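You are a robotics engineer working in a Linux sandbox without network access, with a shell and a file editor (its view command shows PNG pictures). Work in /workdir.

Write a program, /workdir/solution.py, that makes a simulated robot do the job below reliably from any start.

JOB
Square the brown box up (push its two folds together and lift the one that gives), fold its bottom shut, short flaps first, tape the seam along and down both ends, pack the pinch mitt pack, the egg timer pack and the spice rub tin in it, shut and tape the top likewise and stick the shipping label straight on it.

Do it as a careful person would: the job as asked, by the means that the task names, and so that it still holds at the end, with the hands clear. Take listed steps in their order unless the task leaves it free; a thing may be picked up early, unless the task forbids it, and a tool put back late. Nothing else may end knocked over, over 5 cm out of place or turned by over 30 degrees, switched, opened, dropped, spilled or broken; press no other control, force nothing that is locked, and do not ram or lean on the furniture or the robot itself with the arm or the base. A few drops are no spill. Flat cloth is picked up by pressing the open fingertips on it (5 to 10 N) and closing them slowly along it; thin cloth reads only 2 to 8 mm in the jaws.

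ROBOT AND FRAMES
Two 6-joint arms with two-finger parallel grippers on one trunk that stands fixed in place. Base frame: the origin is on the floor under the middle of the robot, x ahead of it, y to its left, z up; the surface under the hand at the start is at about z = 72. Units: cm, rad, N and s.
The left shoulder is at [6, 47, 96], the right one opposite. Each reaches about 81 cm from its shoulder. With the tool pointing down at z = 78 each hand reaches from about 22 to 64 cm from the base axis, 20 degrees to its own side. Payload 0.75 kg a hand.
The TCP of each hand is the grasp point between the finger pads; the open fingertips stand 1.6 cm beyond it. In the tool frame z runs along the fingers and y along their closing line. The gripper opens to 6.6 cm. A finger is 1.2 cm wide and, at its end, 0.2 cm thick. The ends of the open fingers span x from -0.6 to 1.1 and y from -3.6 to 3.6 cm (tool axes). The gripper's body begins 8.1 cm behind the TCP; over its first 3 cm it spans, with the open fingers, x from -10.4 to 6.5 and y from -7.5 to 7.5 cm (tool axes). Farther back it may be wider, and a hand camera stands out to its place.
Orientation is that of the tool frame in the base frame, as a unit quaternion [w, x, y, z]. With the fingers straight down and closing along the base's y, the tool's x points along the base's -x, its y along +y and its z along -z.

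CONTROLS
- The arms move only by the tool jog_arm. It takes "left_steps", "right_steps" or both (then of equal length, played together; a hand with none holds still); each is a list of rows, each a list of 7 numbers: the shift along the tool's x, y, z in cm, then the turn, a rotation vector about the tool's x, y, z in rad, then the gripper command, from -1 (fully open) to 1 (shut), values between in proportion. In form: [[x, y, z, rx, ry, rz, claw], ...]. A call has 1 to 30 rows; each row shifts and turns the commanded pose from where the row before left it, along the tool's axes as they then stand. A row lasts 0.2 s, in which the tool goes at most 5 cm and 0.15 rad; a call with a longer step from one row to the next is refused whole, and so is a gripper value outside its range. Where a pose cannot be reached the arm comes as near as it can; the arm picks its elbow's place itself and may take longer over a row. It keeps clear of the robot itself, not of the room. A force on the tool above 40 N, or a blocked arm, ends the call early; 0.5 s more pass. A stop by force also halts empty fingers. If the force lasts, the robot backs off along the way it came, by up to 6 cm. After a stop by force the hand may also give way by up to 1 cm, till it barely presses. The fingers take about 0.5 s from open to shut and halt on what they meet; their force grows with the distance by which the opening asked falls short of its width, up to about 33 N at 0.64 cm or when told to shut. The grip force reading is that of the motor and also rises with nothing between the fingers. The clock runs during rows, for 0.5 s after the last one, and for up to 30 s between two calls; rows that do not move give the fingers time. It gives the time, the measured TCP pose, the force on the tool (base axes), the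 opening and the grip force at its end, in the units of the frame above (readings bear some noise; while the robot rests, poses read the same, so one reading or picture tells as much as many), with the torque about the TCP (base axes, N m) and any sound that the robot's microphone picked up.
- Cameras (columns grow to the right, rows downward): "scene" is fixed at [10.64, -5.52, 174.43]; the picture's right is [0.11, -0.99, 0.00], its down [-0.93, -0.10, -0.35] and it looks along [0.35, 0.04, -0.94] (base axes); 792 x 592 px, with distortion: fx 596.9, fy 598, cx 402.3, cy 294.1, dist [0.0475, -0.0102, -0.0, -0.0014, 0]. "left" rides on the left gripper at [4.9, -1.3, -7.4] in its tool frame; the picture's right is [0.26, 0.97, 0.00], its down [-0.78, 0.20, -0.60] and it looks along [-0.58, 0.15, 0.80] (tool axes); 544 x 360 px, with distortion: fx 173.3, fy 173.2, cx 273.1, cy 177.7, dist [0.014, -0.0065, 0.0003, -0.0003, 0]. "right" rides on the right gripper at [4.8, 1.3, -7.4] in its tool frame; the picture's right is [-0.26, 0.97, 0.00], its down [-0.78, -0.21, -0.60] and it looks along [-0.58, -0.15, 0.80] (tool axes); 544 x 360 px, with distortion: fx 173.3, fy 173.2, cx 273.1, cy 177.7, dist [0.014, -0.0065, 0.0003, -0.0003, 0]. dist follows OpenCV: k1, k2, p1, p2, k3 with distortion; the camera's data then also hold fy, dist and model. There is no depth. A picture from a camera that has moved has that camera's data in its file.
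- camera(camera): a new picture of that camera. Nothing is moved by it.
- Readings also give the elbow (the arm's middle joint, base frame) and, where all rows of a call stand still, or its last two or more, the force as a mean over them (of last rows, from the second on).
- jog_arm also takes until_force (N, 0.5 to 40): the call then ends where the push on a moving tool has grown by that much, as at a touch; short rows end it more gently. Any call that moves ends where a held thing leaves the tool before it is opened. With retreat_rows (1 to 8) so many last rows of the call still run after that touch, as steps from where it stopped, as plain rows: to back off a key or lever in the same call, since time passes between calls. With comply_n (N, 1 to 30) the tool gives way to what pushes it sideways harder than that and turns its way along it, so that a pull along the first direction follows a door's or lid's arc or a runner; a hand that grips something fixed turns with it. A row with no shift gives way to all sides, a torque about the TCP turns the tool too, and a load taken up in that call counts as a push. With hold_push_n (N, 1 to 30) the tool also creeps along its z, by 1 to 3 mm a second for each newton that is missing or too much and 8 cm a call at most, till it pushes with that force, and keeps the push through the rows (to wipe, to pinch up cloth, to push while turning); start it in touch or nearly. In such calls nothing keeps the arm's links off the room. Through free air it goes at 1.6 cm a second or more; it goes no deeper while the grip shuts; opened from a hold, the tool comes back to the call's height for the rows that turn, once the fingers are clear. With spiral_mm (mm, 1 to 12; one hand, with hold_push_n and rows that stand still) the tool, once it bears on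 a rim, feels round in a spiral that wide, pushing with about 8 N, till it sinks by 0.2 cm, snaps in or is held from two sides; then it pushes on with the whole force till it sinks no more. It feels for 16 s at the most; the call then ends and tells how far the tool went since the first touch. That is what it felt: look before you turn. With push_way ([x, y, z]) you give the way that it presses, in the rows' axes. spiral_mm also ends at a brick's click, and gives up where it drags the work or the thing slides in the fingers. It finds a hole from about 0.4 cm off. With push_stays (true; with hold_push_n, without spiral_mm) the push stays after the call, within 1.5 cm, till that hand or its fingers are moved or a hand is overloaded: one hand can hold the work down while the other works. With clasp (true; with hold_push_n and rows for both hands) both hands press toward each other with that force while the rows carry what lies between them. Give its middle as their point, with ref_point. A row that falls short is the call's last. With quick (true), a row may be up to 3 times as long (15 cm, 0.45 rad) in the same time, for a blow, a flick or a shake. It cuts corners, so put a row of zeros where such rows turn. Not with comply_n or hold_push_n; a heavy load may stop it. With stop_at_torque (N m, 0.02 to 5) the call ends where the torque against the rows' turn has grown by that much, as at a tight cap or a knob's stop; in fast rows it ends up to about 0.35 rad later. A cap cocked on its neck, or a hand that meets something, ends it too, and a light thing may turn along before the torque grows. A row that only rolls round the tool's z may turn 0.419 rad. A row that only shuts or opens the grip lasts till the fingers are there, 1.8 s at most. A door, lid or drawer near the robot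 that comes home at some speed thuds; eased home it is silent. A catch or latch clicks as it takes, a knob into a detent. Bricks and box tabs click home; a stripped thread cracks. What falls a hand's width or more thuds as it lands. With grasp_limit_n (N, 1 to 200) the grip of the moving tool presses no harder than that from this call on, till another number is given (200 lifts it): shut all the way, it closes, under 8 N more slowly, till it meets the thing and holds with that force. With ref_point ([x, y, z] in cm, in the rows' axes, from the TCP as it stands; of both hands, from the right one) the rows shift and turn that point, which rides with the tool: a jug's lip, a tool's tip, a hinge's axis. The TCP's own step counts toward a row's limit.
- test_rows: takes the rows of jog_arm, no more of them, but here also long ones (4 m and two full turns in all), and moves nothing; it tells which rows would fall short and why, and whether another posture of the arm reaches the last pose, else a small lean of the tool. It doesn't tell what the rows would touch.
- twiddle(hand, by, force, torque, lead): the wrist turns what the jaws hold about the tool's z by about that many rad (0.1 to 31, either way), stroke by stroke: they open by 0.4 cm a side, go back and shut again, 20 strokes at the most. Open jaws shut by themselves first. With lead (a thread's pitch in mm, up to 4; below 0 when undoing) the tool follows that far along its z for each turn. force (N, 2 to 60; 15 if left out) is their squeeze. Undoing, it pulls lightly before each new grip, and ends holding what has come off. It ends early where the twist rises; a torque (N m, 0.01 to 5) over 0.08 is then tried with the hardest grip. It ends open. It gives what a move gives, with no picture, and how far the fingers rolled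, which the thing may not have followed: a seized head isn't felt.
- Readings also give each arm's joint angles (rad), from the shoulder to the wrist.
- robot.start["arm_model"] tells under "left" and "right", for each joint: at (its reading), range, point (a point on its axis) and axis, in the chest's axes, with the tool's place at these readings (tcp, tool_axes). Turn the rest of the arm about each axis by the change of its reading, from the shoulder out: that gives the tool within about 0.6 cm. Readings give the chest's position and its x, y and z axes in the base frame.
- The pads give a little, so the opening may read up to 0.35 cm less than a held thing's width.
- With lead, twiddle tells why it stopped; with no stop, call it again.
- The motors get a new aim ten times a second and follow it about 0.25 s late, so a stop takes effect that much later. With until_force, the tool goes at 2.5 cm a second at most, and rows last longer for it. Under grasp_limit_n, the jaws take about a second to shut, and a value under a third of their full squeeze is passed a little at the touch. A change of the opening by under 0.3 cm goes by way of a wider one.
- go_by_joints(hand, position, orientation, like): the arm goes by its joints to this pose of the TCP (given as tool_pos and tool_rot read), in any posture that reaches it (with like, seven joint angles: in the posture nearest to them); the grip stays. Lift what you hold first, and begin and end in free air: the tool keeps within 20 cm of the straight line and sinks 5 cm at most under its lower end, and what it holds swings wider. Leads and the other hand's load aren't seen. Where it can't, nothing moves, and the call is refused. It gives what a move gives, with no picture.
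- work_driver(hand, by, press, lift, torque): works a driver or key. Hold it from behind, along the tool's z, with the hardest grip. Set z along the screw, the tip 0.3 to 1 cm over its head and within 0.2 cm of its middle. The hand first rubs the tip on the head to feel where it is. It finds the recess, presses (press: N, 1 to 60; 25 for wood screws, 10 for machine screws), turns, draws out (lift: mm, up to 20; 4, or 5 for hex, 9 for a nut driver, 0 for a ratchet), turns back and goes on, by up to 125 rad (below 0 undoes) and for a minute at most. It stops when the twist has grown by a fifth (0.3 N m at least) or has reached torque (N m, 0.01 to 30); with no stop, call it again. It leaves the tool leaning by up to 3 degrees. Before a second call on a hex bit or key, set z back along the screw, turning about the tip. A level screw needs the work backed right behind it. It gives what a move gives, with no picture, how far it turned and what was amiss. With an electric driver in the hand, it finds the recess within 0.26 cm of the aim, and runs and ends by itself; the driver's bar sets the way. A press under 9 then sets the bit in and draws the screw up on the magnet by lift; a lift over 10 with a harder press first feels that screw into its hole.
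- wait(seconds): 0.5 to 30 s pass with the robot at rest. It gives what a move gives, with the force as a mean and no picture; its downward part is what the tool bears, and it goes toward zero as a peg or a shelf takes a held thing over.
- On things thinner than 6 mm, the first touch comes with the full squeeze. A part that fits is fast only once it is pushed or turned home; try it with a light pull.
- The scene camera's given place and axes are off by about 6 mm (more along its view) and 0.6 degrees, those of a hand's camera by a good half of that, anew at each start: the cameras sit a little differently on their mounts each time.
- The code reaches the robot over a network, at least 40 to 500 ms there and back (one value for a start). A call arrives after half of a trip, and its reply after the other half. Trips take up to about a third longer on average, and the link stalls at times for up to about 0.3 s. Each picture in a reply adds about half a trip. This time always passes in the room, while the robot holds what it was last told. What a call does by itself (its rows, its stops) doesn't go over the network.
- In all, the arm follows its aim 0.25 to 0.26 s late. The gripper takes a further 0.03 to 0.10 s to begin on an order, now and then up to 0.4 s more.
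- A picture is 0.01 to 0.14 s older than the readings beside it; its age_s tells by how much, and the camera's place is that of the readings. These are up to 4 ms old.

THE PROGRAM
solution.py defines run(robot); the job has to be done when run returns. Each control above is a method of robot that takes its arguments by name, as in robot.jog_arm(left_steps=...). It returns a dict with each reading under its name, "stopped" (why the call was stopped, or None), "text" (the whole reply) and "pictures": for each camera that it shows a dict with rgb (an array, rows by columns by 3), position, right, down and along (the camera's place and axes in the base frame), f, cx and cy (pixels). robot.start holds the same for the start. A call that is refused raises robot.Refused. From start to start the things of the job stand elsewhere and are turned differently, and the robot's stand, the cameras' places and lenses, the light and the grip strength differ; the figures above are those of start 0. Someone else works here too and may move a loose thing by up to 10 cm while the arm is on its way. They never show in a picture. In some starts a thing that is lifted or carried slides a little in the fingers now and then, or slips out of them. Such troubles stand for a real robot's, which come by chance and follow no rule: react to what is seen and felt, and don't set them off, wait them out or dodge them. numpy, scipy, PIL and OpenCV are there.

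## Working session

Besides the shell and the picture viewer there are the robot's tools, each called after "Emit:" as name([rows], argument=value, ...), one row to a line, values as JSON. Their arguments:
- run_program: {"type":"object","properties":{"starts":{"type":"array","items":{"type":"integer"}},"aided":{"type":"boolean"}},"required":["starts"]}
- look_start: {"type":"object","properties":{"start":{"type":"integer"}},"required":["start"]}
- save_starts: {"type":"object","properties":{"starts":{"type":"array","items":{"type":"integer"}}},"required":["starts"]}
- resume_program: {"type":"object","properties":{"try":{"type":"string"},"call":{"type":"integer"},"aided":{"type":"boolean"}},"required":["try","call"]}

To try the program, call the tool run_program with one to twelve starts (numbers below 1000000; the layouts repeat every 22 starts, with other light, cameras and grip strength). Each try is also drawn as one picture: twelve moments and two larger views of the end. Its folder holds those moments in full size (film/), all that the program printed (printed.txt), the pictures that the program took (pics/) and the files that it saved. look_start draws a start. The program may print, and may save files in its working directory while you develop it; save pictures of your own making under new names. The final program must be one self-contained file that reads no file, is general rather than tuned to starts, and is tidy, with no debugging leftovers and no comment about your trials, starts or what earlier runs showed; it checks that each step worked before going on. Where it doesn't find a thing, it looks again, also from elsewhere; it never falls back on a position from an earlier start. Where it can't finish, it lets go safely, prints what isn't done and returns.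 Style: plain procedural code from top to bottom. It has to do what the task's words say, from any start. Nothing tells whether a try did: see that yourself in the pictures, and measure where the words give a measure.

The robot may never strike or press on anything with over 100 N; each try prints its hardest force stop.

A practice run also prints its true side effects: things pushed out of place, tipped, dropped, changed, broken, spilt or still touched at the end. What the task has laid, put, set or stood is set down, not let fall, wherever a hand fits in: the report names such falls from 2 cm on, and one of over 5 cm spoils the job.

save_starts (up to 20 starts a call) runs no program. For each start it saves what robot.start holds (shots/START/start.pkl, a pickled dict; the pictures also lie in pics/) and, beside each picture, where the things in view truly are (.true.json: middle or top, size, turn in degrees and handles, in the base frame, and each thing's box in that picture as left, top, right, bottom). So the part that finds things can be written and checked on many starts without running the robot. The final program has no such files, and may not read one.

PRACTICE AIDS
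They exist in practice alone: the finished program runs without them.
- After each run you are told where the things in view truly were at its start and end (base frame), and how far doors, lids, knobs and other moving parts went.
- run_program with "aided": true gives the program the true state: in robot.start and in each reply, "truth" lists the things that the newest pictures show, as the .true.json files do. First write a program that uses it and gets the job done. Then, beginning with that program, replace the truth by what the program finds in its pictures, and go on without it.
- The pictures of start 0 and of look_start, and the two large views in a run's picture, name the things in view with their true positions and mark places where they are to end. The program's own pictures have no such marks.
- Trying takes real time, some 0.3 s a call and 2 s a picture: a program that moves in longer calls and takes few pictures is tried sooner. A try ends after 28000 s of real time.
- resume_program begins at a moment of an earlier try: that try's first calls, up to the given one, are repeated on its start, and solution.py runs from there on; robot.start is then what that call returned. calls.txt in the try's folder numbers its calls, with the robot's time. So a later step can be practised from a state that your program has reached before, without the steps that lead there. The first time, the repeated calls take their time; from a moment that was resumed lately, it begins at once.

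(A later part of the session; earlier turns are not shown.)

```bash
cd /workdir; cat src/10_geo.py src/20_move.py src/25_plan.py
```

```text
import itertools

import cv2
import numpy as np
from scipy.optimize import least_squares
from scipy.spatial.transform import Rotation

HANDS = ('left', 'right')
TABLE = 72.0
UP = np.array([0.0, 0.0, 1.0])
S = {}  # the robot, its last readings, where each hand is aimed, and what has been measured


class Trouble(Exception):
    """A step that could not be done."""


# ---------------------------------------------------------------- geometry

def V(*values):
    return np.array(values, float)


def unit(v):
    v = np.asarray(v, float)
    return v / np.linalg.norm(v)


def cosd(degrees):
    return np.cos(np.radians(degrees))


def sind(degrees):
    return np.sin(np.radians(degrees))


def wrap(angle):
    return (angle + np.pi) % (2 * np.pi) - np.pi


def rot(vector):
    return cv2.Rodrigues(np.asarray(vector, float))[0]


def rotvec(R):
    return Rotation.from_matrix(R).as_rotvec()


def turn(axis, degrees):
    return rot(unit(axis) * np.radians(degrees))


def rz(a):
    c, s = np.cos(a), np.sin(a)
    return np.array([[c, -s, 0], [s, c, 0], [0, 0, 1]])


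def ry(a):
    c, s = np.cos(a), np.sin(a)
    return np.array([[c, 0, s], [0, 1, 0], [-s, 0, c]])


def frame(z, y):
    """Tool axes with the fingers along z, closing as nearly as can be along y."""
    z = unit(z)
    y = unit(y - z * np.dot(y, z))
    return np.column_stack([np.cross(y, z), y, z])


def leaning(toward, degrees):
    """The direction straight down, tilted toward a level direction."""
    return -UP * cosd(degrees) + unit(toward) * sind(degrees)


def at_tip(point, R, y=0.0):
    """The tool pose that puts the fingertips (or the one at this tool y) at a point."""
    return point - R @ V(0.25, y, 1.6), R


def shifted(tool, by):
    return tool[0] + by, tool[1]


# ---------------------------------------------------------------- arm kinematics

SIDE = {'left': -1.0, 'right': 1.0}
UPPER, FORE, HAND, CRANK = 30.59, 30.0, 19.97, 0.1974
Q_LOW = V(-3.0, -1.75, 0.15, -3.0, -1.78, -3.0)
Q_HIGH = V(3.0, 1.18, 3.0, 3.0, 2.14, 3.0)
STIFFNESS = V(60, 280, 320, 80, 300, 9)  # N m per rad


def shoulder(hand):
    return V(6, -47 * SIDE[hand], 96)


def arm_points(hand, q):
    """Elbow, wrist, TCP and tool axes at these joint angles."""
    s = SIDE[hand]
    waist = rz(s * q[0])
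    elbow = shoulder(hand) + waist @ ry(q[1] + CRANK)[:, 2] * UPPER
    forearm = waist @ ry(q[1] + q[2])
    wrist = elbow + forearm[:, 2] * FORE
    R = forearm @ rz(s * q[3]) @ ry(q[4]) @ rz(s * q[5])
    return elbow, wrist, wrist + R[:, 2] * HAND, R


def forward(hand, q):
    return arm_points(hand, q)[2:]


def postures(hand, p, R):
    """Both elbow-up sets of joint angles for a tool pose; none if it is out of reach."""
    s = SIDE[hand]
    w = p - R[:, 2] * HAND - shoulder(hand)
    d = np.linalg.norm(w)
    if not 5 < d < UPPER + FORE - 0.02:
        return []
    heading, lean = np.arctan2(w[1], w[0]), np.arctan2(np.hypot(w[0], w[1]), w[2])
    a = np.arccos((UPPER ** 2 + d * d - FORE ** 2) / (2 * UPPER * d))
    b = np.arccos((FORE ** 2 + d * d - UPPER ** 2) / (2 * FORE * d))
    M = (rz(heading) @ ry(lean + b)).T @ R
    bend = np.arccos(np.clip(M[2, 2], -1, 1))
    u, v = np.arctan2(M[1, 2], M[0, 2]), np.arctan2(M[2, 1], -M[2, 0])
    return [V(s * heading, lean - a - CRANK, a + b + CRANK, s * wrap(u + flip), sign * bend, s * wrap(v + flip))
            for flip, sign in ((0, 1), (np.pi, -1))]


def nearest_posture(hand, p, R, near):
    found = [near + wrap(q - near) for q in postures(hand, p, R)]
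    return min(found, key=lambda q: np.abs(q - near).sum()) if found else None


def allowed(q, margin=0.0):
    return q is not None and bool((q > Q_LOW + margin).all() and (q < Q_HIGH - margin).all())


def true_pose(hand, q, error=None):
    """Where the tool really is at these joint readings. The error: joint offsets, shift, turn, camera mount."""
    error = S['error'][hand] if error is None else error
    p, R = forward(hand, q + error[:6])
    return p + error[6:9], rot(error[9:12]) @ R


def joints_for(hand, tool, near=None):
    """The joint readings that really put the tool at a pose: those next to near, or else all allowed ones."""
    error = S['error'][hand]
    p, R = tool[0] - error[6:9], rot(-error[9:12]) @ tool[1]
    if near is None:
        return [q - error[:6] for q in postures(hand, p, R) if allowed(q - error[:6])]
    q = nearest_posture(hand, p, R, near + error[:6])
    return None if q is None else q - error[:6]


# ---------------------------------------------------------------- motion

def begin(robot):
    S.update({'put back': {}}, robot=robot, reading=robot.start, grip={}, aim={}, sent={}, held={}, weight={}, watcher=None, heard='',
             drift={hand: np.zeros(6) for hand in HANDS}, bias={hand: np.zeros(6) for hand in HANDS},
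             casts={'left': [], 'right': [], 'scene': []},
             error={'left': np.zeros(18), 'right': np.zeros(18), 'scene': np.zeros(6)},
             room={'table': [block((60, 0, TABLE - 10), (200, 300, 20))], 'bench': [block((0, 0, 73), (39, 130, 21))],
                   'leaflet': [block((76, -20, 85), (30, 70, 28))]})
    for hand in HANDS:
        take_stock(hand)
        S['grip'][hand] = 6.6


def read_pose(hand):
    w, x, y, z = S['reading'][hand + '_tool_rot']
    return V(*S['reading'][hand + '_tool_pos']), Rotation.from_quat([x, y, z, w]).as_matrix()


def joints(hand):
    """The measured joint angles, refined by the finer reading of the tool's pose."""
    q = np.delete(S['reading'][hand + '_joint angles'], 2)
    fine = nearest_posture(hand, *read_pose(hand), q)
    return fine if fine is not None and np.abs(fine - q).max() < 0.03 else q


def pose(hand):
    return true_pose(hand, joints(hand))


def aim(hand):
    return true_pose(hand, S['aim'][hand])


def tip(hand, y=0.0):
    p, R = pose(hand)
    return p + R @ V(0.25, y, 1.6)


def gap(hand):
    return S['reading'][hand + '_finger_gap']


def between(a, b, share):
    return a[0] + (b[0] - a[0]) * share, a[1] @ rot(rotvec(a[1].T @ b[1]) * share)


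def follow(hand, tools, q):
    """Joint angles along a run of tool poses, or None where the arm cannot keep to it."""
    path = []
    for tool in tools:
        new = joints_for(hand, tool, q)
        if not allowed(new) or np.abs(new - q).max() > 0.9:
            return None
        path.append(new)
        q = new
    return path


def straight(start, ways, step, twist):
    """Rows along straight lines through each hand's waypoints; the hands pass their waypoints together."""
    rows, last = {hand: [] for hand in ways}, dict(start)
    for i in range(max(len(way) for way in ways.values())):
        goal = {hand: way[min(i, len(way) - 1)] for hand, way in ways.items()}
        n = max(max(np.linalg.norm(goal[h][0] - last[h][0]) / step,
                    np.linalg.norm(rotvec(last[h][1].T @ goal[h][1])) / twist) for h in ways)
        n = max(1, int(np.ceil(n - 1e-6)))
        for hand in ways:
            rows[hand] += [between(last[hand], goal[hand], k / n) for k in range(1, n + 1)]
        last = goal
    return rows


def give(hand, q, point, push):
    """How far the joints give way when a point (in tool axes) pushes with this force."""
    def place(q):
        p, R = forward(hand, q)
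        return p + R @ point

    return V(*[(place(q + 1e-3 * e) - place(q)) @ push for e in np.eye(6)]) * 10 / STIFFNESS


def pressing(hand, tool, point, push):
    """The pose to aim at so that the tool rests at a pose while a point of it pushes with this force."""
    q = joints_for(hand, tool, S['aim'][hand])
    if q is None:
        raise Trouble('a place is out of the %s hand\'s reach' % hand)
    return true_pose(hand, q + give(hand, q, tool[1].T @ (point - tool[0]), push))


def order_for(hand, q, drift):
    """The pose to command so that the soft joints come to rest at q, against their weight and friction."""
    def energy(q):
        elbow, wrist, p = arm_points(hand, q)[:3]
        return (0.43 * elbow[2] + 0.24 * wrist[2] + 0.26 * p[2]) / 30

    sag = V(0, 1, 0.88, 1, 1, 0) * V(*[energy(q) - energy(q + 1e-3 * e) for e in np.eye(6)]) / 1e-3
    friction = V(0.1, 0.14 + 0.62 * abs(sag[1]), 0.38, 0.15, 0.16, 0.12)
    load = give(hand, q, *S['weight'][hand]) if hand in S['weight'] else 0
    return forward(hand, q + S['bias'][hand] + load + np.radians(friction * drift - sag))


def take_stock(hand, push=np.zeros(3)):
    """Takes the hand to be aimed where it is, while its fingertips push with this force."""
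    S['aim'][hand], S['bias'][hand] = joints(hand), give(hand, joints(hand), V(0, 0, 1.6), push)
    S['sent'][hand] = order_for(hand, S['aim'][hand], S['drift'][hand])


def orders_along(hand, path):
    """The poses to command along a joint path, and the way that each joint last moved."""
    orders, last, drift = [], S['aim'][hand], S['drift'][hand]
    for q in path:
        drift = np.clip(drift + (q - last) / 0.002, -1, 1)
        orders.append((order_for(hand, q, drift), drift))
        last = q
    return orders


def play(paths, rest=1, **options):
    """Runs joint paths as rows of jog_arm. Returns why it stopped early, or None."""
    count = max(len(path) for path in paths.values()) + rest
    paths = {hand: list(path) + [path[-1]] * (count - len(path)) for hand, path in paths.items()}
    orders = {hand: orders_along(hand, path) for hand, path in paths.items()}
    plan, last = [], S['sent']
    for i in range(count):
        goal = {hand: orders[hand][i][0] for hand in paths}
        parts = straight(last, {hand: [goal[hand]] for hand in paths}, 4.95, 0.149)
        plan += [(i, dict(zip(parts, part))) for part in zip(*parts.values())]
        last = goal
    size = int(np.ceil(len(plan) / np.ceil(len(plan) / 30)))
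    for first in range(0, len(plan), size):
        part, rows = plan[first:first + size], {}
        lines = {hand: [S['sent'][hand]] + [goal[hand] for _, goal in part] for hand in paths}
        for hand, line in lines.items():
            claw = float(np.clip(1 - S['grip'][hand] / 3.3, -1, 1))
            rows[hand + '_steps'] = [[*map(float, R0.T @ (p - p0)), *map(float, rotvec(R0.T @ R)), claw]
                                     for (p0, R0), (p, R) in zip(line, line[1:])]
        S['reading'] = S['robot'].jog_arm(**rows, **options)
        S['heard'] += ''.join(line for line in S['reading']['text'].splitlines() if line.startswith('heard'))
        stopped = S['reading']['stopped']
        if 'out of reach' in S['reading']['text']:
            stopped = stopped or 'fell short'
        for hand, line in lines.items():
            if stopped:
                S['drift'][hand] = np.zeros(6)
                take_stock(hand)
            else:
                S['sent'][hand], S['drift'][hand] = line[-1], orders[hand][part[-1][0]][1]
                S['aim'][hand] = nearest_posture(hand, *forward(hand, paths[hand][part[-1][0]]), joints(hand))
        if stopped:
            return stopped
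    return None


def move(left=None, right=None, step=3.0, twist=0.12, grips=None, rest=1, **options):
    """Moves one hand or both along straight lines to a tool pose, or through a list of them."""
    S['grip'].update(grips or {})
    ways = {hand: way if isinstance(way, list) else [way]
            for hand, way in (('left', left), ('right', right)) if way is not None}
    for hand in grips or {}:
        ways.setdefault(hand, [aim(hand)])
    rows = straight({hand: aim(hand) for hand in ways}, ways, step, twist)
    paths = {hand: follow(hand, rows[hand], S['aim'][hand]) for hand in ways}
    for hand in ways:
        if paths[hand] is None:
            raise Trouble('the %s hand cannot follow its way' % hand)
    stopped = play(paths, rest, **options)
    if stopped and not options:
        raise Trouble('a move was stopped: %s' % stopped)
    return stopped


def set_grip(hand, opening, rest=3, **options):
    S['grip'][hand] = opening
    return play({hand: [S['aim'][hand]]}, rest, **options)


def joint_line(hand, start, goal):
    """Evenly spaced joint angles from start to goal, no row longer than jog_arm takes."""
    fine = [forward(hand, start + (goal - start) * k / 12) for k in range(13)]
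    need = max(max(np.linalg.norm(b[0] - a[0]) / 4.2, np.linalg.norm(rotvec(a[1].T @ b[1])) / 0.135)
               for a, b in zip(fine, fine[1:]))
    n = int(max(12 * need, np.abs(goal - start).max() / 0.2)) + 1
    return [start + (goal - start) * k / n for k in range(1, n + 1)]


def run_joints(hand, path):
    """Runs one hand's joint path; a stretch where the wrist is nearly straight is left to go_by_joints."""
    bends = np.abs([q[4] for q in path])
    straight_wrist = np.flatnonzero(bends < 0.3)
    if not len(straight_wrist):
        return play({hand: path})
    first = straight_wrist[0]
    last = min([i for i in range(first, len(path)) if bends[i] >= 0.3] + [len(path) - 1])
    stopped = play({hand: path[:first] or [S['aim'][hand]]}, rest=0)
    if stopped:
        return stopped
    (p, R), drift = orders_along(hand, path[first:last + 1])[-1]
    S['reading'] = S['robot'].go_by_joints(hand=hand, position=p.tolist(), like=np.insert(path[last], 2, 0).tolist(),
                                           orientation=np.roll(Rotation.from_matrix(R).as_quat(), 1).tolist())
    S['aim'][hand], S['sent'][hand], S['drift'][hand] = path[last], (p, R), drift
    if S['reading']['stopped']:
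        take_stock(hand)
        return S['reading']['stopped']
    return run_joints(hand, path[last + 1:]) if path[last + 1:] else None


def settle(*hands, within=0.2, tries=2):
    """Takes up what is left of the lag of hands that touch nothing."""
    goals = {hand: aim(hand) for hand in hands}
    for _ in range(tries):
        off = [hand for hand, (p, R) in goals.items()
               if np.linalg.norm(p - pose(hand)[0]) > within or np.linalg.norm(rotvec(R @ pose(hand)[1].T)) > 0.015]
        for hand in off:
            take_stock(hand)
        if not off:
            return
        move(**{hand: goals[hand] for hand in off}, step=1.5)


def bear_up(*hands, gain=0.8, reach=3.3):
    """Commands each hand farther on by what its load has held it back, up to a reach that limits the force."""
    for hand in hands:
        q = S['aim'][hand]
        bias = S['bias'][hand] + gain * (q - joints(hand))
        arm = np.linalg.norm((aim(hand)[0] - shoulder(hand))[:2])
        most = V(reach / arm, 0.0, 0.0, 0.02, 0.0, 0.02)
        S['bias'][hand] = np.clip(bias, -most, most)


def relax(*hands):
    for hand in hands:
        S['bias'][hand] = np.zeros(6)


def forget_load(hand):
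    for record in ('held', 'weight', 'put back'):
        S[record].pop(hand, None)


def check_grip(hand, what, least, most):
    if not least < gap(hand) < most:
        raise Trouble('the %s is not properly in the %s hand' % (what, hand))


def touch(hand, by, newtons=6.0, step=0.4):
    """Shifts a hand slowly until it meets something. Tells whether it did."""
    return move(**{hand: shifted(aim(hand), by)}, step=step, until_force=newtons) is not None


# ---------------------------------------------------------------- keeping clear of things

def hand_points(hand, opening):
    """Points on the outside of the gripper, in tool axes."""
    half = opening / 2
    one_side = [(x + (x_base - x) * t, half + thick * t, 1.6 - 7.1 * t) for t in (0, 0.25, 0.5, 0.75, 1)
                for x, x_base in ((-0.35, -2.3), (0.85, 3.3)) for thick in (0, 2.2)]
    one_side += [(-2, 7.5, -8.1), (2, 7.5, -8.1), (-2, 7.5, -11), (2, 7.5, -11), (-2, 3.7, -8.1), (2, 3.7, -8.1),
                (4.5, 3, -10.5), (-10.4, 2.2, -11.8), (-8.5, 2.2, -10), (-6, 2.2, -12), (-7.5, 2.2, -15.5),
                (3, 3, -15), (-3, 3, -15), (3, 3.5, -21), (-3, 3.5, -21)]
    lens = [(x, SIDE[hand] * y, z) for x, y, z in ((6.5, 1.3, -8), (5, 1.3, -6.9), (5.5, 2.6, -8), (5.5, 0, -8))]
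    return np.vstack([one_side, V(*one_side) * V(1, -1, 1), lens])


def arm_cloud(hand, q, opening=None):
    """Points on the gripper, on what it holds and under the forearm."""
    elbow, wrist = arm_points(hand, q)[:2]
    p, R = true_pose(hand, q)
    points = hand_points(hand, S['grip'][hand] if opening is None else opening)
    points = np.vstack([points, S['held'].get(hand, np.zeros((0, 3)))])
    return np.vstack([points @ R.T + p, [elbow + (wrist - elbow) * t - 3.5 * UP for t in (0.3, 0.55, 0.8)]])


def block(middle, size, R=np.eye(3)):
    return V(*middle), R, V(*size) / 2


def clearance(points, blocks):
    """The least distance of any point from any block; below zero where one is inside."""
    least = np.inf
    for middle, R, half in blocks:
        d = np.abs((points - middle) @ R) - half
        least = min(least, (np.linalg.norm(np.maximum(d, 0), axis=1) + np.minimum(d.max(1), 0)).min())
    return least


def room(without=()):
    return [one for name, blocks in S['room'].items() if name not in without for one in blocks]


def other_arm(hand):
    """Blocks around the other hand and its forearm."""
    other = HANDS[hand == 'left']
    elbow, wrist, p, R = arm_points(other, S['aim'][other])
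    blocks = [block(p + R @ V(0.3, 0, -3), (5, S['grip'][other] + 4, 9), R), block(p + R @ V(1.5, 0, -9.5), (9, 15, 4), R),
              block(p + R @ V(-3.5, 0, -13), (14, 6, 6), R), block(p + R @ V(0, 0, -19), (7, 7, 8), R),
              block((elbow + wrist) / 2, (7, 7, 30), frame(wrist - elbow, np.cross(UP, wrist - elbow)))]
    if other in S['held']:
        low, high = S['held'][other].min(0), S['held'][other].max(0)
        blocks.append(block(p + R @ (low + high) / 2, high - low, R))
    return blocks


def pointing(hand, p, target, roll=0.0):
    """Joint angles that put the tool at p, pointing at a target, with this angle of the last joint."""
    z = unit(target - p)
    for q in sorted(postures(hand, p, frame(z, V(0.3, 1, 0.1))), key=lambda q: abs(q[3])):
        q[5] = roll
        if allowed(q, 0.1):
            return q
    return None


def raised(hand, q, by):
    p, R = true_pose(hand, q)
    back = unit((shoulder(hand) - p) * V(1, 1, 0))
    for draw in (0, 0.5, 1):
        up = joints_for(hand, (p + (UP + draw * back) * by, R), q)
        if allowed(up):
            return up
    return q


def ease(hand, way, blocks=(), opening=None):
    """How easily an arm follows a list of tool poses (below 0: not at all), and from which joint angles."""
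    rows = [way[0]] + straight({hand: way[0]}, {hand: way}, 3.0, 0.12)[hand]
    best = (-np.inf, None)
    for q in joints_for(hand, way[0]):
        path = follow(hand, rows, q)
        if path is not None:
            path = np.array(path)
            spare = np.minimum(path - Q_LOW, Q_HIGH - path).min(0)
            score = min(1, np.abs(path[:, 4]).min() / 0.45, spare.min() / 0.2, (path[:, 2].min() - CRANK) / 0.4)
            if blocks:
                score = min(score, clearance(np.vstack([arm_cloud(hand, q, opening) for q in path]), blocks) / 2)
            best = max(best, (score - 0.02 * np.abs(path[:, 3]).mean(), q), key=lambda entry: entry[0])
    return best


def best_option(hand, way_for, options, without=(), opening=None):
    """The ease of the option whose way the arm follows best, that option, and the joint angles to begin from."""
    best, blocks = (0, None, None), room(without)
    for option in options:
        score, q = ease(hand, way_for(option), blocks, opening)
        if score > best[0] + (0.05 if best[2] is not None else 0):
            best = score, option, q
        if score > 0.9:
            break
    return best


def choose(hand, *plan):
    option, q = best_option(hand, *plan)[1:]
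    note('   choose', hand, (round(best_option(hand, *plan)[0], 2), option))
    if q is None:
        raise Trouble('the %s hand has no way to do the next step' % hand)
    return option, q


def both(way):
    """The arguments of move for a function that gives each hand's way."""
    return {hand: way(hand) for hand in HANDS}


def from_above(tool, height=9):
    return [shifted(tool, UP * height), tool]


def travel(hand, goal, opening=None, margin=2.5):
    """Takes a hand through free air to a tool pose or to joint angles, by the joints and clear of things.

    If the other hand has only been taking a picture, it gets out of the way first.
    """
    watcher, S['watcher'] = S['watcher'], None
    if watcher not in (None, hand):
        park(watcher)
    if opening is not None and hand not in S['held']:
        S['grip'][hand] = opening
    start, obstacles = S['aim'][hand], [*S['room'].values(), other_arm(hand)]
    goals = joints_for(hand, goal) if isinstance(goal, tuple) else [goal] * (goal is not None)
    if not goals:
        raise Trouble('a place is out of the %s hand\'s reach' % hand)
    end = min(goals, key=lambda q: np.abs(q - start).sum() + abs(q[3]))

    def gaps(path):
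        cloud = np.vstack([arm_cloud(hand, q) for q in path])
        return V(*[clearance(cloud, blocks) for blocks in obstacles])

    need = np.minimum(margin, gaps([start, end]) - 0.3)
    routes = [[]] + [[raised(hand, start, by), raised(hand, end, by)] for by in (5, 10, 18)]
    for x, y, z in ((32, 22, 106), (30, 36, 108), (32, 28, 116)):
        p = V(x, -y * SIDE[hand], z)
        via = pointing(hand, p, p - UP, (start[5] + end[5]) / 2)
        if via is not None:
            routes += [[via], [raised(hand, start, 10), via, raised(hand, end, 10)]]
    best = (-np.inf, None)
    for route in routes:
        stops = [start] + route + [end]
        path = [q for a, b in zip(stops, stops[1:]) for q in joint_line(hand, a, b)]
        best = max(best, ((gaps(path) - need).min(), path), key=lambda entry: entry[0])
        if best[0] >= 0:
            break
    tight(hand, best[0], dict(zip([*S['room'], 'arm'], zip(gaps([end]), gaps(best[1])))))
    if (gaps(best[1]) < np.minimum(need, 0.5) - 0.7).any():
        raise Trouble('the %s hand finds no free way' % hand)
    if run_joints(hand, best[1]) and run_joints(hand, joint_line(hand, S['aim'][hand], end)):
        raise Trouble('the %s hand was stopped on its way' % hand)


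def park(hand):
    p = V(30, -34 * SIDE[hand], 104)
    travel(hand, pointing(hand, p, p - UP))
```

```bash
cd /workdir; cat src/65_pack.py src/70_label.py src/90_run.py; cat dev/t99.py; cat dev/mk.sh
```

```text
# ---------------------------------------------------------------- packing

# Where each thing goes: how far across the box, how high, and the hand's lean. They stay clear of the short flaps' swing.
BERTHS = {'spice rub tin': (-3.8, 0.6, 29), 'egg timer pack': (3.8, 0.6, 28), 'pinch mitt pack': (-0.3, 4.5, 8)}


def thing_points(name, place):
    grid = V(*[(x, y, z) for x in (-0.5, 0, 0.5) for y in (-0.5, 0, 0.5) for z in (0, 1)])
    return grid * SIZES[name] @ rz(place[2]).T + place[[0, 1, 3]]


def in_box(place):
    return bool((np.abs((place - S['box'][:4])[:2] @ rz(S['box'][2])[:2, :2]) < (LONG, WIDE)).all())


def thing_grasp(name, place, lean):
    """The tool pose that holds a thing by its long sides, the hand leaning toward the thing's heading."""
    toward = rz(place[2])[:, 0]
    return at_tip(V(place[0], place[1], place[3] + SIZES[name][2] - 2.1), frame(leaning(-toward, lean), np.cross(toward, UP)))


def best_grasp(hand, name, place, leans):
    """The ease of the best way for a hand to take a thing, the turn of the thing's heading for it, and the hand's lean."""
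    blocks = room([name])
    return max((ease(hand, from_above(thing_grasp(name, place + V(0, 0, by, 0), lean)), blocks, 6.6)[0] - 0.002 * abs(lean), by, lean)
               for by in np.radians(range(0, 360, 30 if 'tin' in name else 180)) for lean in leans)


def take_thing(hand, name, lean):
    """Picks a thing up, with this lean of the hand."""
    by = V(0, 0, 0, 0)

    def above(place):
        note_thing(name, place)
        score, by[2], _ = best_grasp(hand, name, place, [lean])
        if score <= 0:
            raise Trouble('the %s hand cannot get at the %s' % (hand, name))
        return ease(hand, from_above(thing_grasp(name, place + by, lean)), room([name]), 6.6)[1], 6.6

    place = hover_over(name, hand, above, find_thing, S[name], name) + by
    tool = thing_grasp(name, place, lean)
    move(**{hand: shifted(tool, UP * 3.5)}, step=1.5)
    settle(hand, within=0.12)
    seen = find_thing([look(hand)], place, 12, name)
    if seen is None and not S['goes']:
        raise Trouble('the %s does not show between the fingers' % name)
    if seen is not None and np.hypot(*(seen - place)[:2]) > 1.5:
        raise Trouble('the %s has been moved' % name)
    move(**{hand: tool}, step=1)
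    set_grip(hand, 0)
    show('at thing', [hand])
    check_grip(hand, name, SIZES[name][1] - 0.7, SIZES[name][1] + 0.3)
    del S['room'][name]
    S['held'][hand] = (thing_points(name, place) - tool[0]) @ tool[1]
    S['put back'][hand] = lambda: set_thing(hand, name, place, lean)
    move(**{hand: shifted(tool, UP * 8)}, step=1.5)
    check_grip(hand, name, SIZES[name][1] - 0.7, SIZES[name][1] + 0.3)


def set_thing(hand, name, place, lean, height=9):
    """Sets the held thing down, coming from a height."""
    way = from_above(thing_grasp(name, place + V(0, 0, 0, 0.15), lean), height)
    travel(hand, ease(hand, way)[1])
    settle(hand)
    check_grip(hand, name, SIZES[name][1] - 0.7, SIZES[name][1] + 0.3)
    if in_box(place):
        check_box_unmoved()
    move(**{hand: shifted(way[1], UP * 1.5)}, step=1.5)
    move(**{hand: way[1]}, step=0.5, until_force=20)
    show('set', [hand])
    forget_load(hand)
    set_grip(hand, 6.6)
    note_thing(name, place)
    move(**{hand: way[0]}, step=1.5)


def relay_plan(hand, name):
    """How easily a hand can set a thing down where the right takes it well, that place, and the hand's lean."""
    blocks, best = room([name]), (0, None, None)
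    leans = {lean: best_grasp(hand, name, S[name], [lean])[0] for lean in (0, 15, 30, 42, -15, 55, -30)}
    if max(leans.values()) <= 0.03:
        return best
    for x, y in sorted(itertools.product(range(30, 52, 3), range(-15, 13, 3)), key=lambda p: np.hypot(p[0] - 36, p[1] + 2)):
        for heading in np.radians(range(0, 360, 30)):
            spot = V(x, y, heading, TABLE)
            on_table = cv2.pointPolygonTest(S['known table'], (x, y), True) > 4
            if not on_table or clearance(thing_points(name, spot), room([name, 'table'])) < 1.5:
                continue
            takes = best_grasp('right', name, spot, [BERTHS[name][2]])[0]
            for lean, picks in leans.items():
                if min(takes, picks) > best[0] + 0.03:
                    sets = ease(hand, from_above(thing_grasp(name, spot, lean)), blocks, 6.6)[0]
                    best = max(best, (min(takes, picks, sets), spot, lean), key=lambda entry: entry[0])
        if best[0] > min(0.48, max(leans.values()) - 0.04):
            break
    note('   relay', name, best)
    return best


def berth(name, box):
    """A thing's place in the box. The hand leans toward the box's middle."""
    middle, _, across = box_axes(box)
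    side, height, _ = BERTHS[name]
    return V(*(middle + across * side)[:2], box[2] - np.sign(side) * np.pi / 2, TABLE + height)


def make_room_to_pack():
    """Slides the open box to the right, so that things can be passed from hand to hand on the table beside it."""
    def ease_at(place):
        ways = [from_above(thing_grasp(name, berth(name, place), BERTHS[name][2]), 21 - BERTHS[name][1]) for name in BERTHS]
        return min(ease('right', way, room(['box']), 6.6)[0] + 0.3 for way in ways)

    if S['goes']:
        find_box((S['box'], S['stance']))
    tray = footprint(S['tray'], TRAY[0] / 2, TRAY[0] / 2, TRAY[1] / 2)[:, 1].min()
    wanted = min(tray - 27, -17, *[S[name][1] - 20 for name in SIZES if name in S['room']])
    bring_box(best_place(V(38, wanted, 0), (36, 38), range(-32, -14), (0,), ease_at, 3.5), 2, 6)


def put_in(name):
    """Puts a thing in the box; if the right hand cannot take it well where it stands, it is set down elsewhere first."""
    lean = BERTHS[name][2]
    direct = best_grasp('right', name, S[name], [lean])[0]
    if direct < 0.45:
        (score, spot, first_lean), hand = max(((relay_plan(hand, name), hand) for hand in HANDS), key=lambda plan: plan[0][0])
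        if score > max(direct, 0):
            park(HANDS[hand == 'left'])
            take_thing(hand, name, first_lean)
            set_thing(hand, name, spot, first_lean)
    park('left')
    take_thing('right', name, lean)
    set_thing('right', name, berth(name, S['box']), lean, 21 - BERTHS[name][1])
    state('packed', 'right', 'scene')
    told(name, S[name])
    if contrast([look('right')], thing_shape(name, creases=False)(S[name]), TONES[name]) < 0.25:
        raise Trouble('the %s does not show in the box' % name)


def look_things_over(name):
    """Finds a thing anew, and with it the tray and the other things that are still to be packed."""
    note_thing(name, look_for(name, 'left' if S[name][1] > 0 else 'right', find_thing, S[name], 14, name))
    cams = [watch('left', standing(S['tray'])[1], 29)]
    for other in SIZES:
        place = find_thing(cams, S[other], 14, other) if other != name and other in S['room'] else None
        if place is not None:
            note_thing(other, place)
    place = find_tray(cams + [look('scene')], S['tray'], 6)
    if place is not None:
        note_tray(place)


def pack(name):
    if S['goes']:
        look_things_over(name)
    if not in_box(S[name]):
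        if S['goes']:
            make_room_to_pack()
        put_in(name)
    del S['room'][name]


# ---------------------------------------------------------------- the label

def label_grasp(point, heading, style):
    """The tool pose that pinches the near end of a label at a point, one finger above it and one below."""
    swing, side = style
    return at_tip(point, rz(heading) @ ry(np.radians(22)) @ frame(rz(np.radians(swing))[:, 0], UP * side))


def peeling_way(place, style):
    R, middle = standing(place, LABEL_HEIGHT)
    pinch = label_grasp(middle - R[:, 0] * 4.0, place[2], style)
    pulls = ((0, 0), (3, 1), (7, 3), (14, 8))
    return [shifted(pinch, -pinch[1][:, 2] * 5)] + [shifted(pinch, UP * up - R[:, 0] * back) for back, up in pulls]


def label_spot(side):
    """The middle of the label on the right (-1) or the left (1) flap."""
    middle, _, across = box_axes(S['box'])
    return middle + across * side * 3.7 + UP * (RIMS['upright'] + 0.1)


def laying_way(side, style, askew=0.0):
    """Tool poses that lower the held end of a label, so far askew in the fingers, while its far end rests on the box."""
    along = box_axes(S['box'])[1]
    return [label_grasp(label_spot(side) + along * (5.7 - np.sqrt(10.1 ** 2 - h * h)) + UP * h, S['box'][2] - askew, style)
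            for h in (7, 6, 5, 4, 3, 2, 1, 0.6)]


def hanging_label(place):
    """The shape of the label as it droops from fingertips at a place."""
    line = np.cumsum([V(-1.6, 0, 0.84)] + [V(cosd(slope), 0, -sind(slope)) * 2.28 for slope in (22, 32, 37, 38, 38)], 0)
    ring = np.vstack([line - V(0, 3.8, 0), line[::-1] + V(0, 3.8, 0)])
    return drawn(edge_points(ring_edges(ring), 0.45), *standing(place, place[3] - TABLE))


def label_askew(side):
    """Makes sure that the label hangs from the left fingers. Returns by how much it is turned from the box's seam."""
    (_, along, across), start = box_axes(S['box']), np.insert(tip('left'), 2, S['box'][2])
    patch = V(*[tip('left') + along * a + across * b - UP * 0.45 * a for a in range(1, 8) for b in range(-2, 3)])
    white = 0.0
    for heading in (-90, -60):
        cams = [watch('right', label_spot(side) + UP * 3, 20, heading)]
        white = max(white, np.mean(sample((1 - CARD(cams[0])).astype(np.float32) * bright(cams[0]), project(cams[0], patch))))
        place = search(cams, hanging_label, bright, start, 2.5, turns(24, 4), 0.5)
        place, match = refined(cams, hanging_label, bright, place, (1, 1, 0.1, 0.5), 0.5)
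        note('   label in hand', white, gap('left'), match, np.degrees(place[2] - start[2]))
        if white > 0.35 and match > 0.75:
            return place[2] - start[2]
    if white < 0.35:
        raise Trouble('the label is not in the hand')
    return 0.0


def take_label():
    """Pinches the label's free end with the left hand, peels it off the feeder and holds it over the box."""
    park('right')
    place = look_for('label', 'left', find_label, S['label'], 12)
    note_label(place)
    styles = [(swing, side) for swing in (-30, -38, -45, -20, -53) for side in (1, -1)]
    style, q = choose('left', lambda style: peeling_way(place, style) + laying_way(0, style), styles, ['label', 'box'], 2.6)
    way = peeling_way(place, style)
    travel('left', q, 2.6)
    settle('left')
    check_unmoved('label feeder', feeder_shape, dim, place, ['left'], -0.1)
    move(left=way[1], step=0.8)
    settle('left')
    set_grip('left', 0)
    move(left=way[2:4], step=0.5)
    move(left=way[4], step=1)
    side = -1 if ease('left', laying_way(-1, style))[0] > 0.3 else 1
    move(left=laying_way(side, style)[0], step=2)
    settle('left')
    S['laying'] = side, style, label_askew(side)
    p, R = aim('left')
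    S['held']['left'] = (hanging_label(np.insert(tip('left'), 2, S['box'][2]))[0][::3] - p) @ R


def stick_label():
    """Lays the label along the box and presses it on with the right hand."""
    if S['goes']:
        find_box((S['box'], S['stance']))
    spot, (_, along, across) = label_spot(S['laying'][0]), box_axes(S['box'])

    def dab(ahead, height):
        return at_tip(spot + along * ahead + UP * height, frame(leaning(across, 25), along))

    def stuck(place):
        return drawn(LABEL_EDGES, *standing(place, spot[2] - TABLE))

    if 'left' in S['held']:
        way = laying_way(*S['laying'])
        travel('left', way[0])
        check_box_unmoved()
        settle('left')
        forget_load('left')
        move(left=way[1:], step=0.4)
    travel('right', dab(2.5, 5), 2.4)
    settle('right')
    press_down('right', dab(2.5, 0), 7)
    if gap('left') < 0.5:
        set_grip('left', 1.0)
        move(left=shifted(aim('left'), -along * 4 + UP * 0.8), step=0.3)
        move(left=shifted(aim('left'), -along * 2 + across * 16 + UP * 8), step=1.5)
    park('left')
    for last, ahead in ((2.5, 0), (0, -3.4), (-3.4, 3.4)):
        move(right=[dab(last, 2), dab(ahead, 2)], step=1)
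        press_down('right', dab(ahead, 0), 7)
    move(right=dab(3.4, 8), step=1)
    cams = [watch('right', spot, 18, -90), look('scene')]
    place, match = refined(cams, stuck, bright, search(cams, stuck, bright, V(*spot[:2], S['box'][2]), 4, turns(24, 4), 0.5))
    told('label', place, match, contrast(cams, stuck(place), bright), *(place[:2] - spot[:2]), np.degrees(place[2] - S['box'][2]))
    if match < 0.5 or abs(place[2] - S['box'][2]) > np.radians(8):
        raise Trouble('the label is not straight on the box')


# ---------------------------------------------------------------- the job

STEPS = (('find the flat box', measure_arms),
         ('find the other things', find_everything),
         ('square the box up', open_box),
         ('stand the box upside down', stand_upside_down),
         ('fold the short bottom flaps', fold_short_flaps),
         ('fold the long bottom flaps', fold_long_flaps),
         ('tape the bottom', tape_seam),
         ('turn the box on its end', stand_on_end),
         ('stand the box upright', stand_upright),
         ('make room for packing', make_room_to_pack),
         ('pack the spice rub tin', lambda: pack('spice rub tin')),
         ('pack the egg timer pack', lambda: pack('egg timer pack')),
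         ('pack the pinch mitt pack', lambda: pack('pinch mitt pack')),
         ('fold the short top flaps', fold_short_flaps),
         ('fold the long top flaps', fold_long_flaps),
         ('tape the top', tape_seam),
         ('peel the label off', take_label),
         ('stick the label on', stick_label))


def succeeds(action):
    """Runs an action and tells whether it went through; prints what was amiss."""
    try:
        action()
    except Exception as trouble:
        print('Trouble:', trouble)
        note('TROUBLE', H['n'], type(trouble).__name__, trouble, [(f.name, f.lineno) for f in traceback.extract_tb(sys.exc_info()[2])[2:]])
        return False
    return True


def draw_back(hand):
    """Opens a hand that carries nothing, and takes it back and up from what it touches."""
    take_stock(hand)
    if hand in S['put back'] and gap(hand) < 0.5:
        forget_load(hand)
    if hand not in S['held']:
        set_grip(hand, min(6.6, gap(hand) + 1.5))
    p, R = aim(hand)
    back = p - R[:, 2] * 3 * (hand not in S['held']) + UP * 2
    for goal in (back + UP * 10, back + UP * 5, back):
        if follow(hand, straight({hand: (p, R)}, {hand: [(goal, R)]}, 1.5, 0.1)[hand], S['aim'][hand]):
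            return move(**{hand: [(back, R), (goal, R)]}, step=1.5)


def back_off():
    """Gets both hands clear and puts back what they hold."""
    for hand in HANDS:
        succeeds(lambda: draw_back(hand))
    for hand in sorted(HANDS, key=lambda hand: hand in S['put back']):
        for _ in range(2):
            succeeds(S['put back'].get(hand, lambda: None))
        succeeds(lambda: park(hand))


def let_go(hand):
    """Lowers what a hand still holds until it rests on something, and lets go of it."""
    touch(hand, UP * (TABLE + 1 - tip(hand)[2]), 5)
    forget_load(hand)
    set_grip(hand, 6.6)
    draw_back(hand)
    park(hand)


def run(robot):
    begin(robot)
    for number, (what, step) in enumerate(STEPS):
        for S['goes'] in range(4):
            if succeeds(step):
                break
            back_off()
        else:
            for hand in list(S['held']):
                succeeds(lambda: let_go(hand))
            print('Not done:', '; '.join(what for what, _ in STEPS[number:]))
            return
    for hand in HANDS:
        succeeds(lambda: park(hand))
    print('The box is packed, taped and labelled.')
import sys; sys.path.insert(0,'/workdir/dev')
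exec(open('/workdir/dev/load.py').read())
fake(0)
S['room']={k:v for k,v in S['room'].items() if k in ('table','bench')}
for top in (10.62, 18.42):
  for x in (39.0, 40.5, 41.5):
    for y in (-14,-18):
      out=[]
      for lean, depth in ((50,-5.5),(54,-5.5),(56,-5.5),(56,-5.0),(58,-5.5),(58,-5),(60,-5)):
        place=V(x,y,np.radians(2))
        stops = ((11.5, 1.2, 30), (13.6, depth, lean))
        poses=[roller_pose(place, top, *s) for s in stops]
        blocks=room(['table'])
        sc,q=ease('right',[gun_tool(*o,DEEP) for o in poses],blocks,1.5)
        p,R=gun_tool(*poses[1],DEEP)
        gp=np.vstack([r+(GUN-ROLLER)@G.T for r,G in poses])
        out.append('%d/%.1f: e%.2f h%.1f g%.1f t%.1f'%(lean,depth,sc,clearance(hand_points('right',1.5)@R.T+p,blocks),clearance(gp,blocks),gp[:,2].min()-72))
      if top<11 or x==40.5: print(top,x,y,' | '.join(out))
#!/bin/bash
# mk.sh first last patience [checkpoint.pkl] [experiment.py]
cd /workdir; cat src/*.py dev/harness.py $5 > solution.py
echo "FIRST, LAST, PATIENCE = $1, $2, $3" >> solution.py
if [ -n "$4" ]; then echo "RESUME = '/workdir/$4'" >> solution.py; python3 -c "import pickle; print('call', pickle.load(open('$4','rb'))[0])"; else echo "RESUME = None" >> solution.py; fi
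python3 -m py_compile solution.py
```

```bash
cd /workdir; grep -n "taping_ease\|taping_place\|RIMS" src/*.py | head -30; python3 dev/t99.py; cat dev/t98.py; cat dev/dryall
```

```text
src/55_box.py:5:RIMS = {'upside down': 18.3, 'upright': 10.5}  # how high the hinges of the upper flaps are
src/55_box.py:91:        return box_axes(place)[0] + UP * (RIMS[S['stance']] - 3.5), place[2] - np.pi / 2, 0, WIDE + 0.4 + out
src/55_box.py:146:    turn_box(short_flap_place(RIMS['upside down']), 'upside down', tip_up)
src/55_box.py:171:    start, rim, around = S['box'][:3], RIMS[S['stance']], room(['table', 'box'])
src/55_box.py:257:    place, rim, angles, styles = S['box'][:3], RIMS[S['stance']], FOLDS[short], {}
src/55_box.py:282:    rim = RIMS[S['stance']]
src/55_box.py:297:    bring_box(taping_place(RIMS[S['stance']]), 1.2 + S['goes'], 3 + 2 * S['goes'])
src/60_gun.py:135:def taping_ease(place, top):
src/60_gun.py:143:def taping_place(rim):
src/60_gun.py:145:        return min(fold_ease(place, rim, False), taping_ease(place, rim)[0] + 0.3)
src/60_gun.py:182:    travel('right', taping_ease(S['box'], top)[1])
src/60_gun.py:320:    top = RIMS[S['stance']] + 0.12
src/60_gun.py:323:    bring_box(taping_place(RIMS[S['stance']]), 2.5, 6)
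src/70_label.py:21:    return middle + across * side * 3.7 + UP * (RIMS['upright'] + 0.1)
10.62 39.0 -14 50/-5.5: e0.27 h0.6 g-0.1 t3.9 | 54/-5.5: e0.03 h0.2 g-0.6 t3.9 | 56/-5.5: e-0.09 h-0.1 g-0.8 t3.9 | 56/-5.0: e0.16 h0.4 g-0.3 t4.4 | 58/-5.5: e-0.24 h-0.4 g-1.1 t3.9 | 58/-5.0: e0.01 h0.1 g-0.6 t4.4 | 60/-5.0: e-0.30 h-0.5 g-0.9 t4.4
10.62 39.0 -18 50/-5.5: e0.27 h0.6 g-0.1 t3.9 | 54/-5.5: e0.04 h0.2 g-0.6 t3.9 | 56/-5.5: e-0.09 h-0.1 g-0.8 t3.9 | 56/-5.0: e0.16 h0.4 g-0.3 t4.4 | 58/-5.5: e-0.24 h-0.4 g-1.1 t3.9 | 58/-5.0: e0.01 h0.1 g-0.6 t4.4 | 60/-5.0: e-0.30 h-0.5 g-0.9 t4.4
10.62 40.5 -14 50/-5.5: e0.59 h1.3 g0.7 t3.9 | 54/-5.5: e0.28 h0.7 g0.1 t3.9 | 56/-5.5: e0.06 h0.2 g-0.2 t3.9 | 56/-5.0: e0.24 h0.6 g0.1 t4.4 | 58/-5.5: e-0.24 h-0.4 g-0.5 t3.9 | 58/-5.0: e0.01 h0.1 g-0.1 t4.4 | 60/-5.0: e-0.30 h-0.5 g-0.3 t4.4
10.62 40.5 -18 50/-5.5: e0.60 h1.3 g0.7 t3.9 | 54/-5.5: e0.28 h0.7 g0.1 t3.9 | 56/-5.5: e0.06 h0.2 g-0.2 t3.9 | 56/-5.0: e0.25 h0.6 g0.1 t4.4 | 58/-5.5: e-0.24 h-0.4 g-0.5 t3.9 | 58/-5.0: e0.01 h0.1 g-0.1 t4.4 | 60/-5.0: e-0.30 h-0.5 g-0.3 t4.4
10.62 41.5 -14 50/-5.5: e0.93 h2.0 g0.8 t3.9 | 54/-5.5: e0.36 h0.8 g0.1 t3.9 | 56/-5.5: e0.06 h0.2 g-0.2 t3.9 | 56/-5.0: e0.31 h0.7 g0.3 t4.4 | 58/-5.5: e-0.24 h-0.4 g-0.4 t3.9 | 58/-5.0: e0.01 h0.1 g0.0 t4.4 | 60/-5.0: e-0.30 h-0.5 g-0.3 t4.4
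10.62 41.5 -18 50/-5.5: e0.87 h2.0 g0.8 t3.9 | 54/-5.5: e0.36 h0.8 g0.1 t3.9 | 56/-5.5: e0.06 h0.2 g-0.2 t3.9 | 56/-5.0: e0.31 h0.7 g0.3 t4.4 | 58/-5.5: e-0.24 h-0.4 g-0.4 t3.9 | 58/-5.0: e0.01 h0.1 g0.0 t4.4 | 60/-5.0: e-0.29 h-0.5 g-0.3 t4.4
18.42 40.5 -14 50/-5.5: e0.96 h8.5 g6.3 t11.7 | 54/-5.5: e0.95 h8.0 g6.3 t11.7 | 56/-5.5: e0.95 h7.7 g6.3 t11.7 | 56/-5.0: e0.95 h8.2 g6.4 t12.2 | 58/-5.5: e0.95 h7.4 g6.3 t11.7 | 58/-5.0: e0.95 h7.9 g6.4 t12.2 | 60/-5.0: e0.95 h7.3 g6.4 t12.2
18.42 40.5 -18 50/-5.5: e0.80 h8.5 g6.3 t11.7 | 54/-5.5: e0.66 h8.0 g6.3 t11.7 | 56/-5.5: e0.60 h7.7 g6.3 t11.7 | 56/-5.0: e0.62 h8.2 g6.4 t12.2 | 58/-5.5: e0.54 h7.4 g6.3 t11.7 | 58/-5.0: e0.56 h7.9 g6.4 t12.2 | 60/-5.0: e0.50 h7.3 g6.4 t12.2
import re,glob,sys
for d in sorted(f for r in sys.argv[1:] for f in glob.glob('runs/%s_start*/log.txt'%r)):
    t=open(d).read()
    for blk in re.split(r'(?m)^=== ',t):
        if 'stretch seam' not in blk or '# taped' not in blk: continue
        head=blk.split('\n')[0].split()
        part=blk.split('stretch seam')[1].split('# taped')[0]
        out=[];pend='';Ts=[]
        for l in part.split('\n')[1:]:
            m=re.search(r'^\[.*roller a (\S+) z (\S+) y (\S+) F \[(.*?)\] T (\S+) (\S+)',l)
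            if m:
                if l.startswith('[13.6') and ' 50.' in l: Ts.append((float(m[5]),float(m[6]),float(m[3])))
                if pend: out.append('%s@%.1f'%(pend,-float(m[2])))
                pend=''
            elif 'heard' in l: pend=''.join(x[0].upper() for x in re.findall('rip|snap',l))
        m=re.search(r'   tape \d+ \[.*?\] (.*?)\|',blk.split('# taped')[1])
        print(d.split('/')[1].replace('_start',':'),head[0],' '.join(out),'| T %.1f..%.1f gap %.2f y %.1f'%(min(x[0] for x in Ts),max(x[0] for x in Ts),Ts[-1][1],Ts[-1][2]),'|',m and m[1])
#!/bin/bash
cd /workdir; export OMP_NUM_THREADS=1 OPENBLAS_NUM_THREADS=1
timeout 550 python3 dev/t51.py 0 1 2 3 4 5 6 7 8 9 10 > /tmp/a.txt 2>&1 &  timeout 550 python3 dev/t51.py 11 12 13 14 15 16 17 18 19 20 21 > /tmp/b.txt 2>&1; wait; cat /tmp/a.txt /tmp/b.txt | sed -E 's/ \| [0-9]+:P(1\.[0-9]|0\.[89])\([^)]*\)//g; s/ \| 1[0-2]:R0\.[5-9]//g' | cut -c1-420
```

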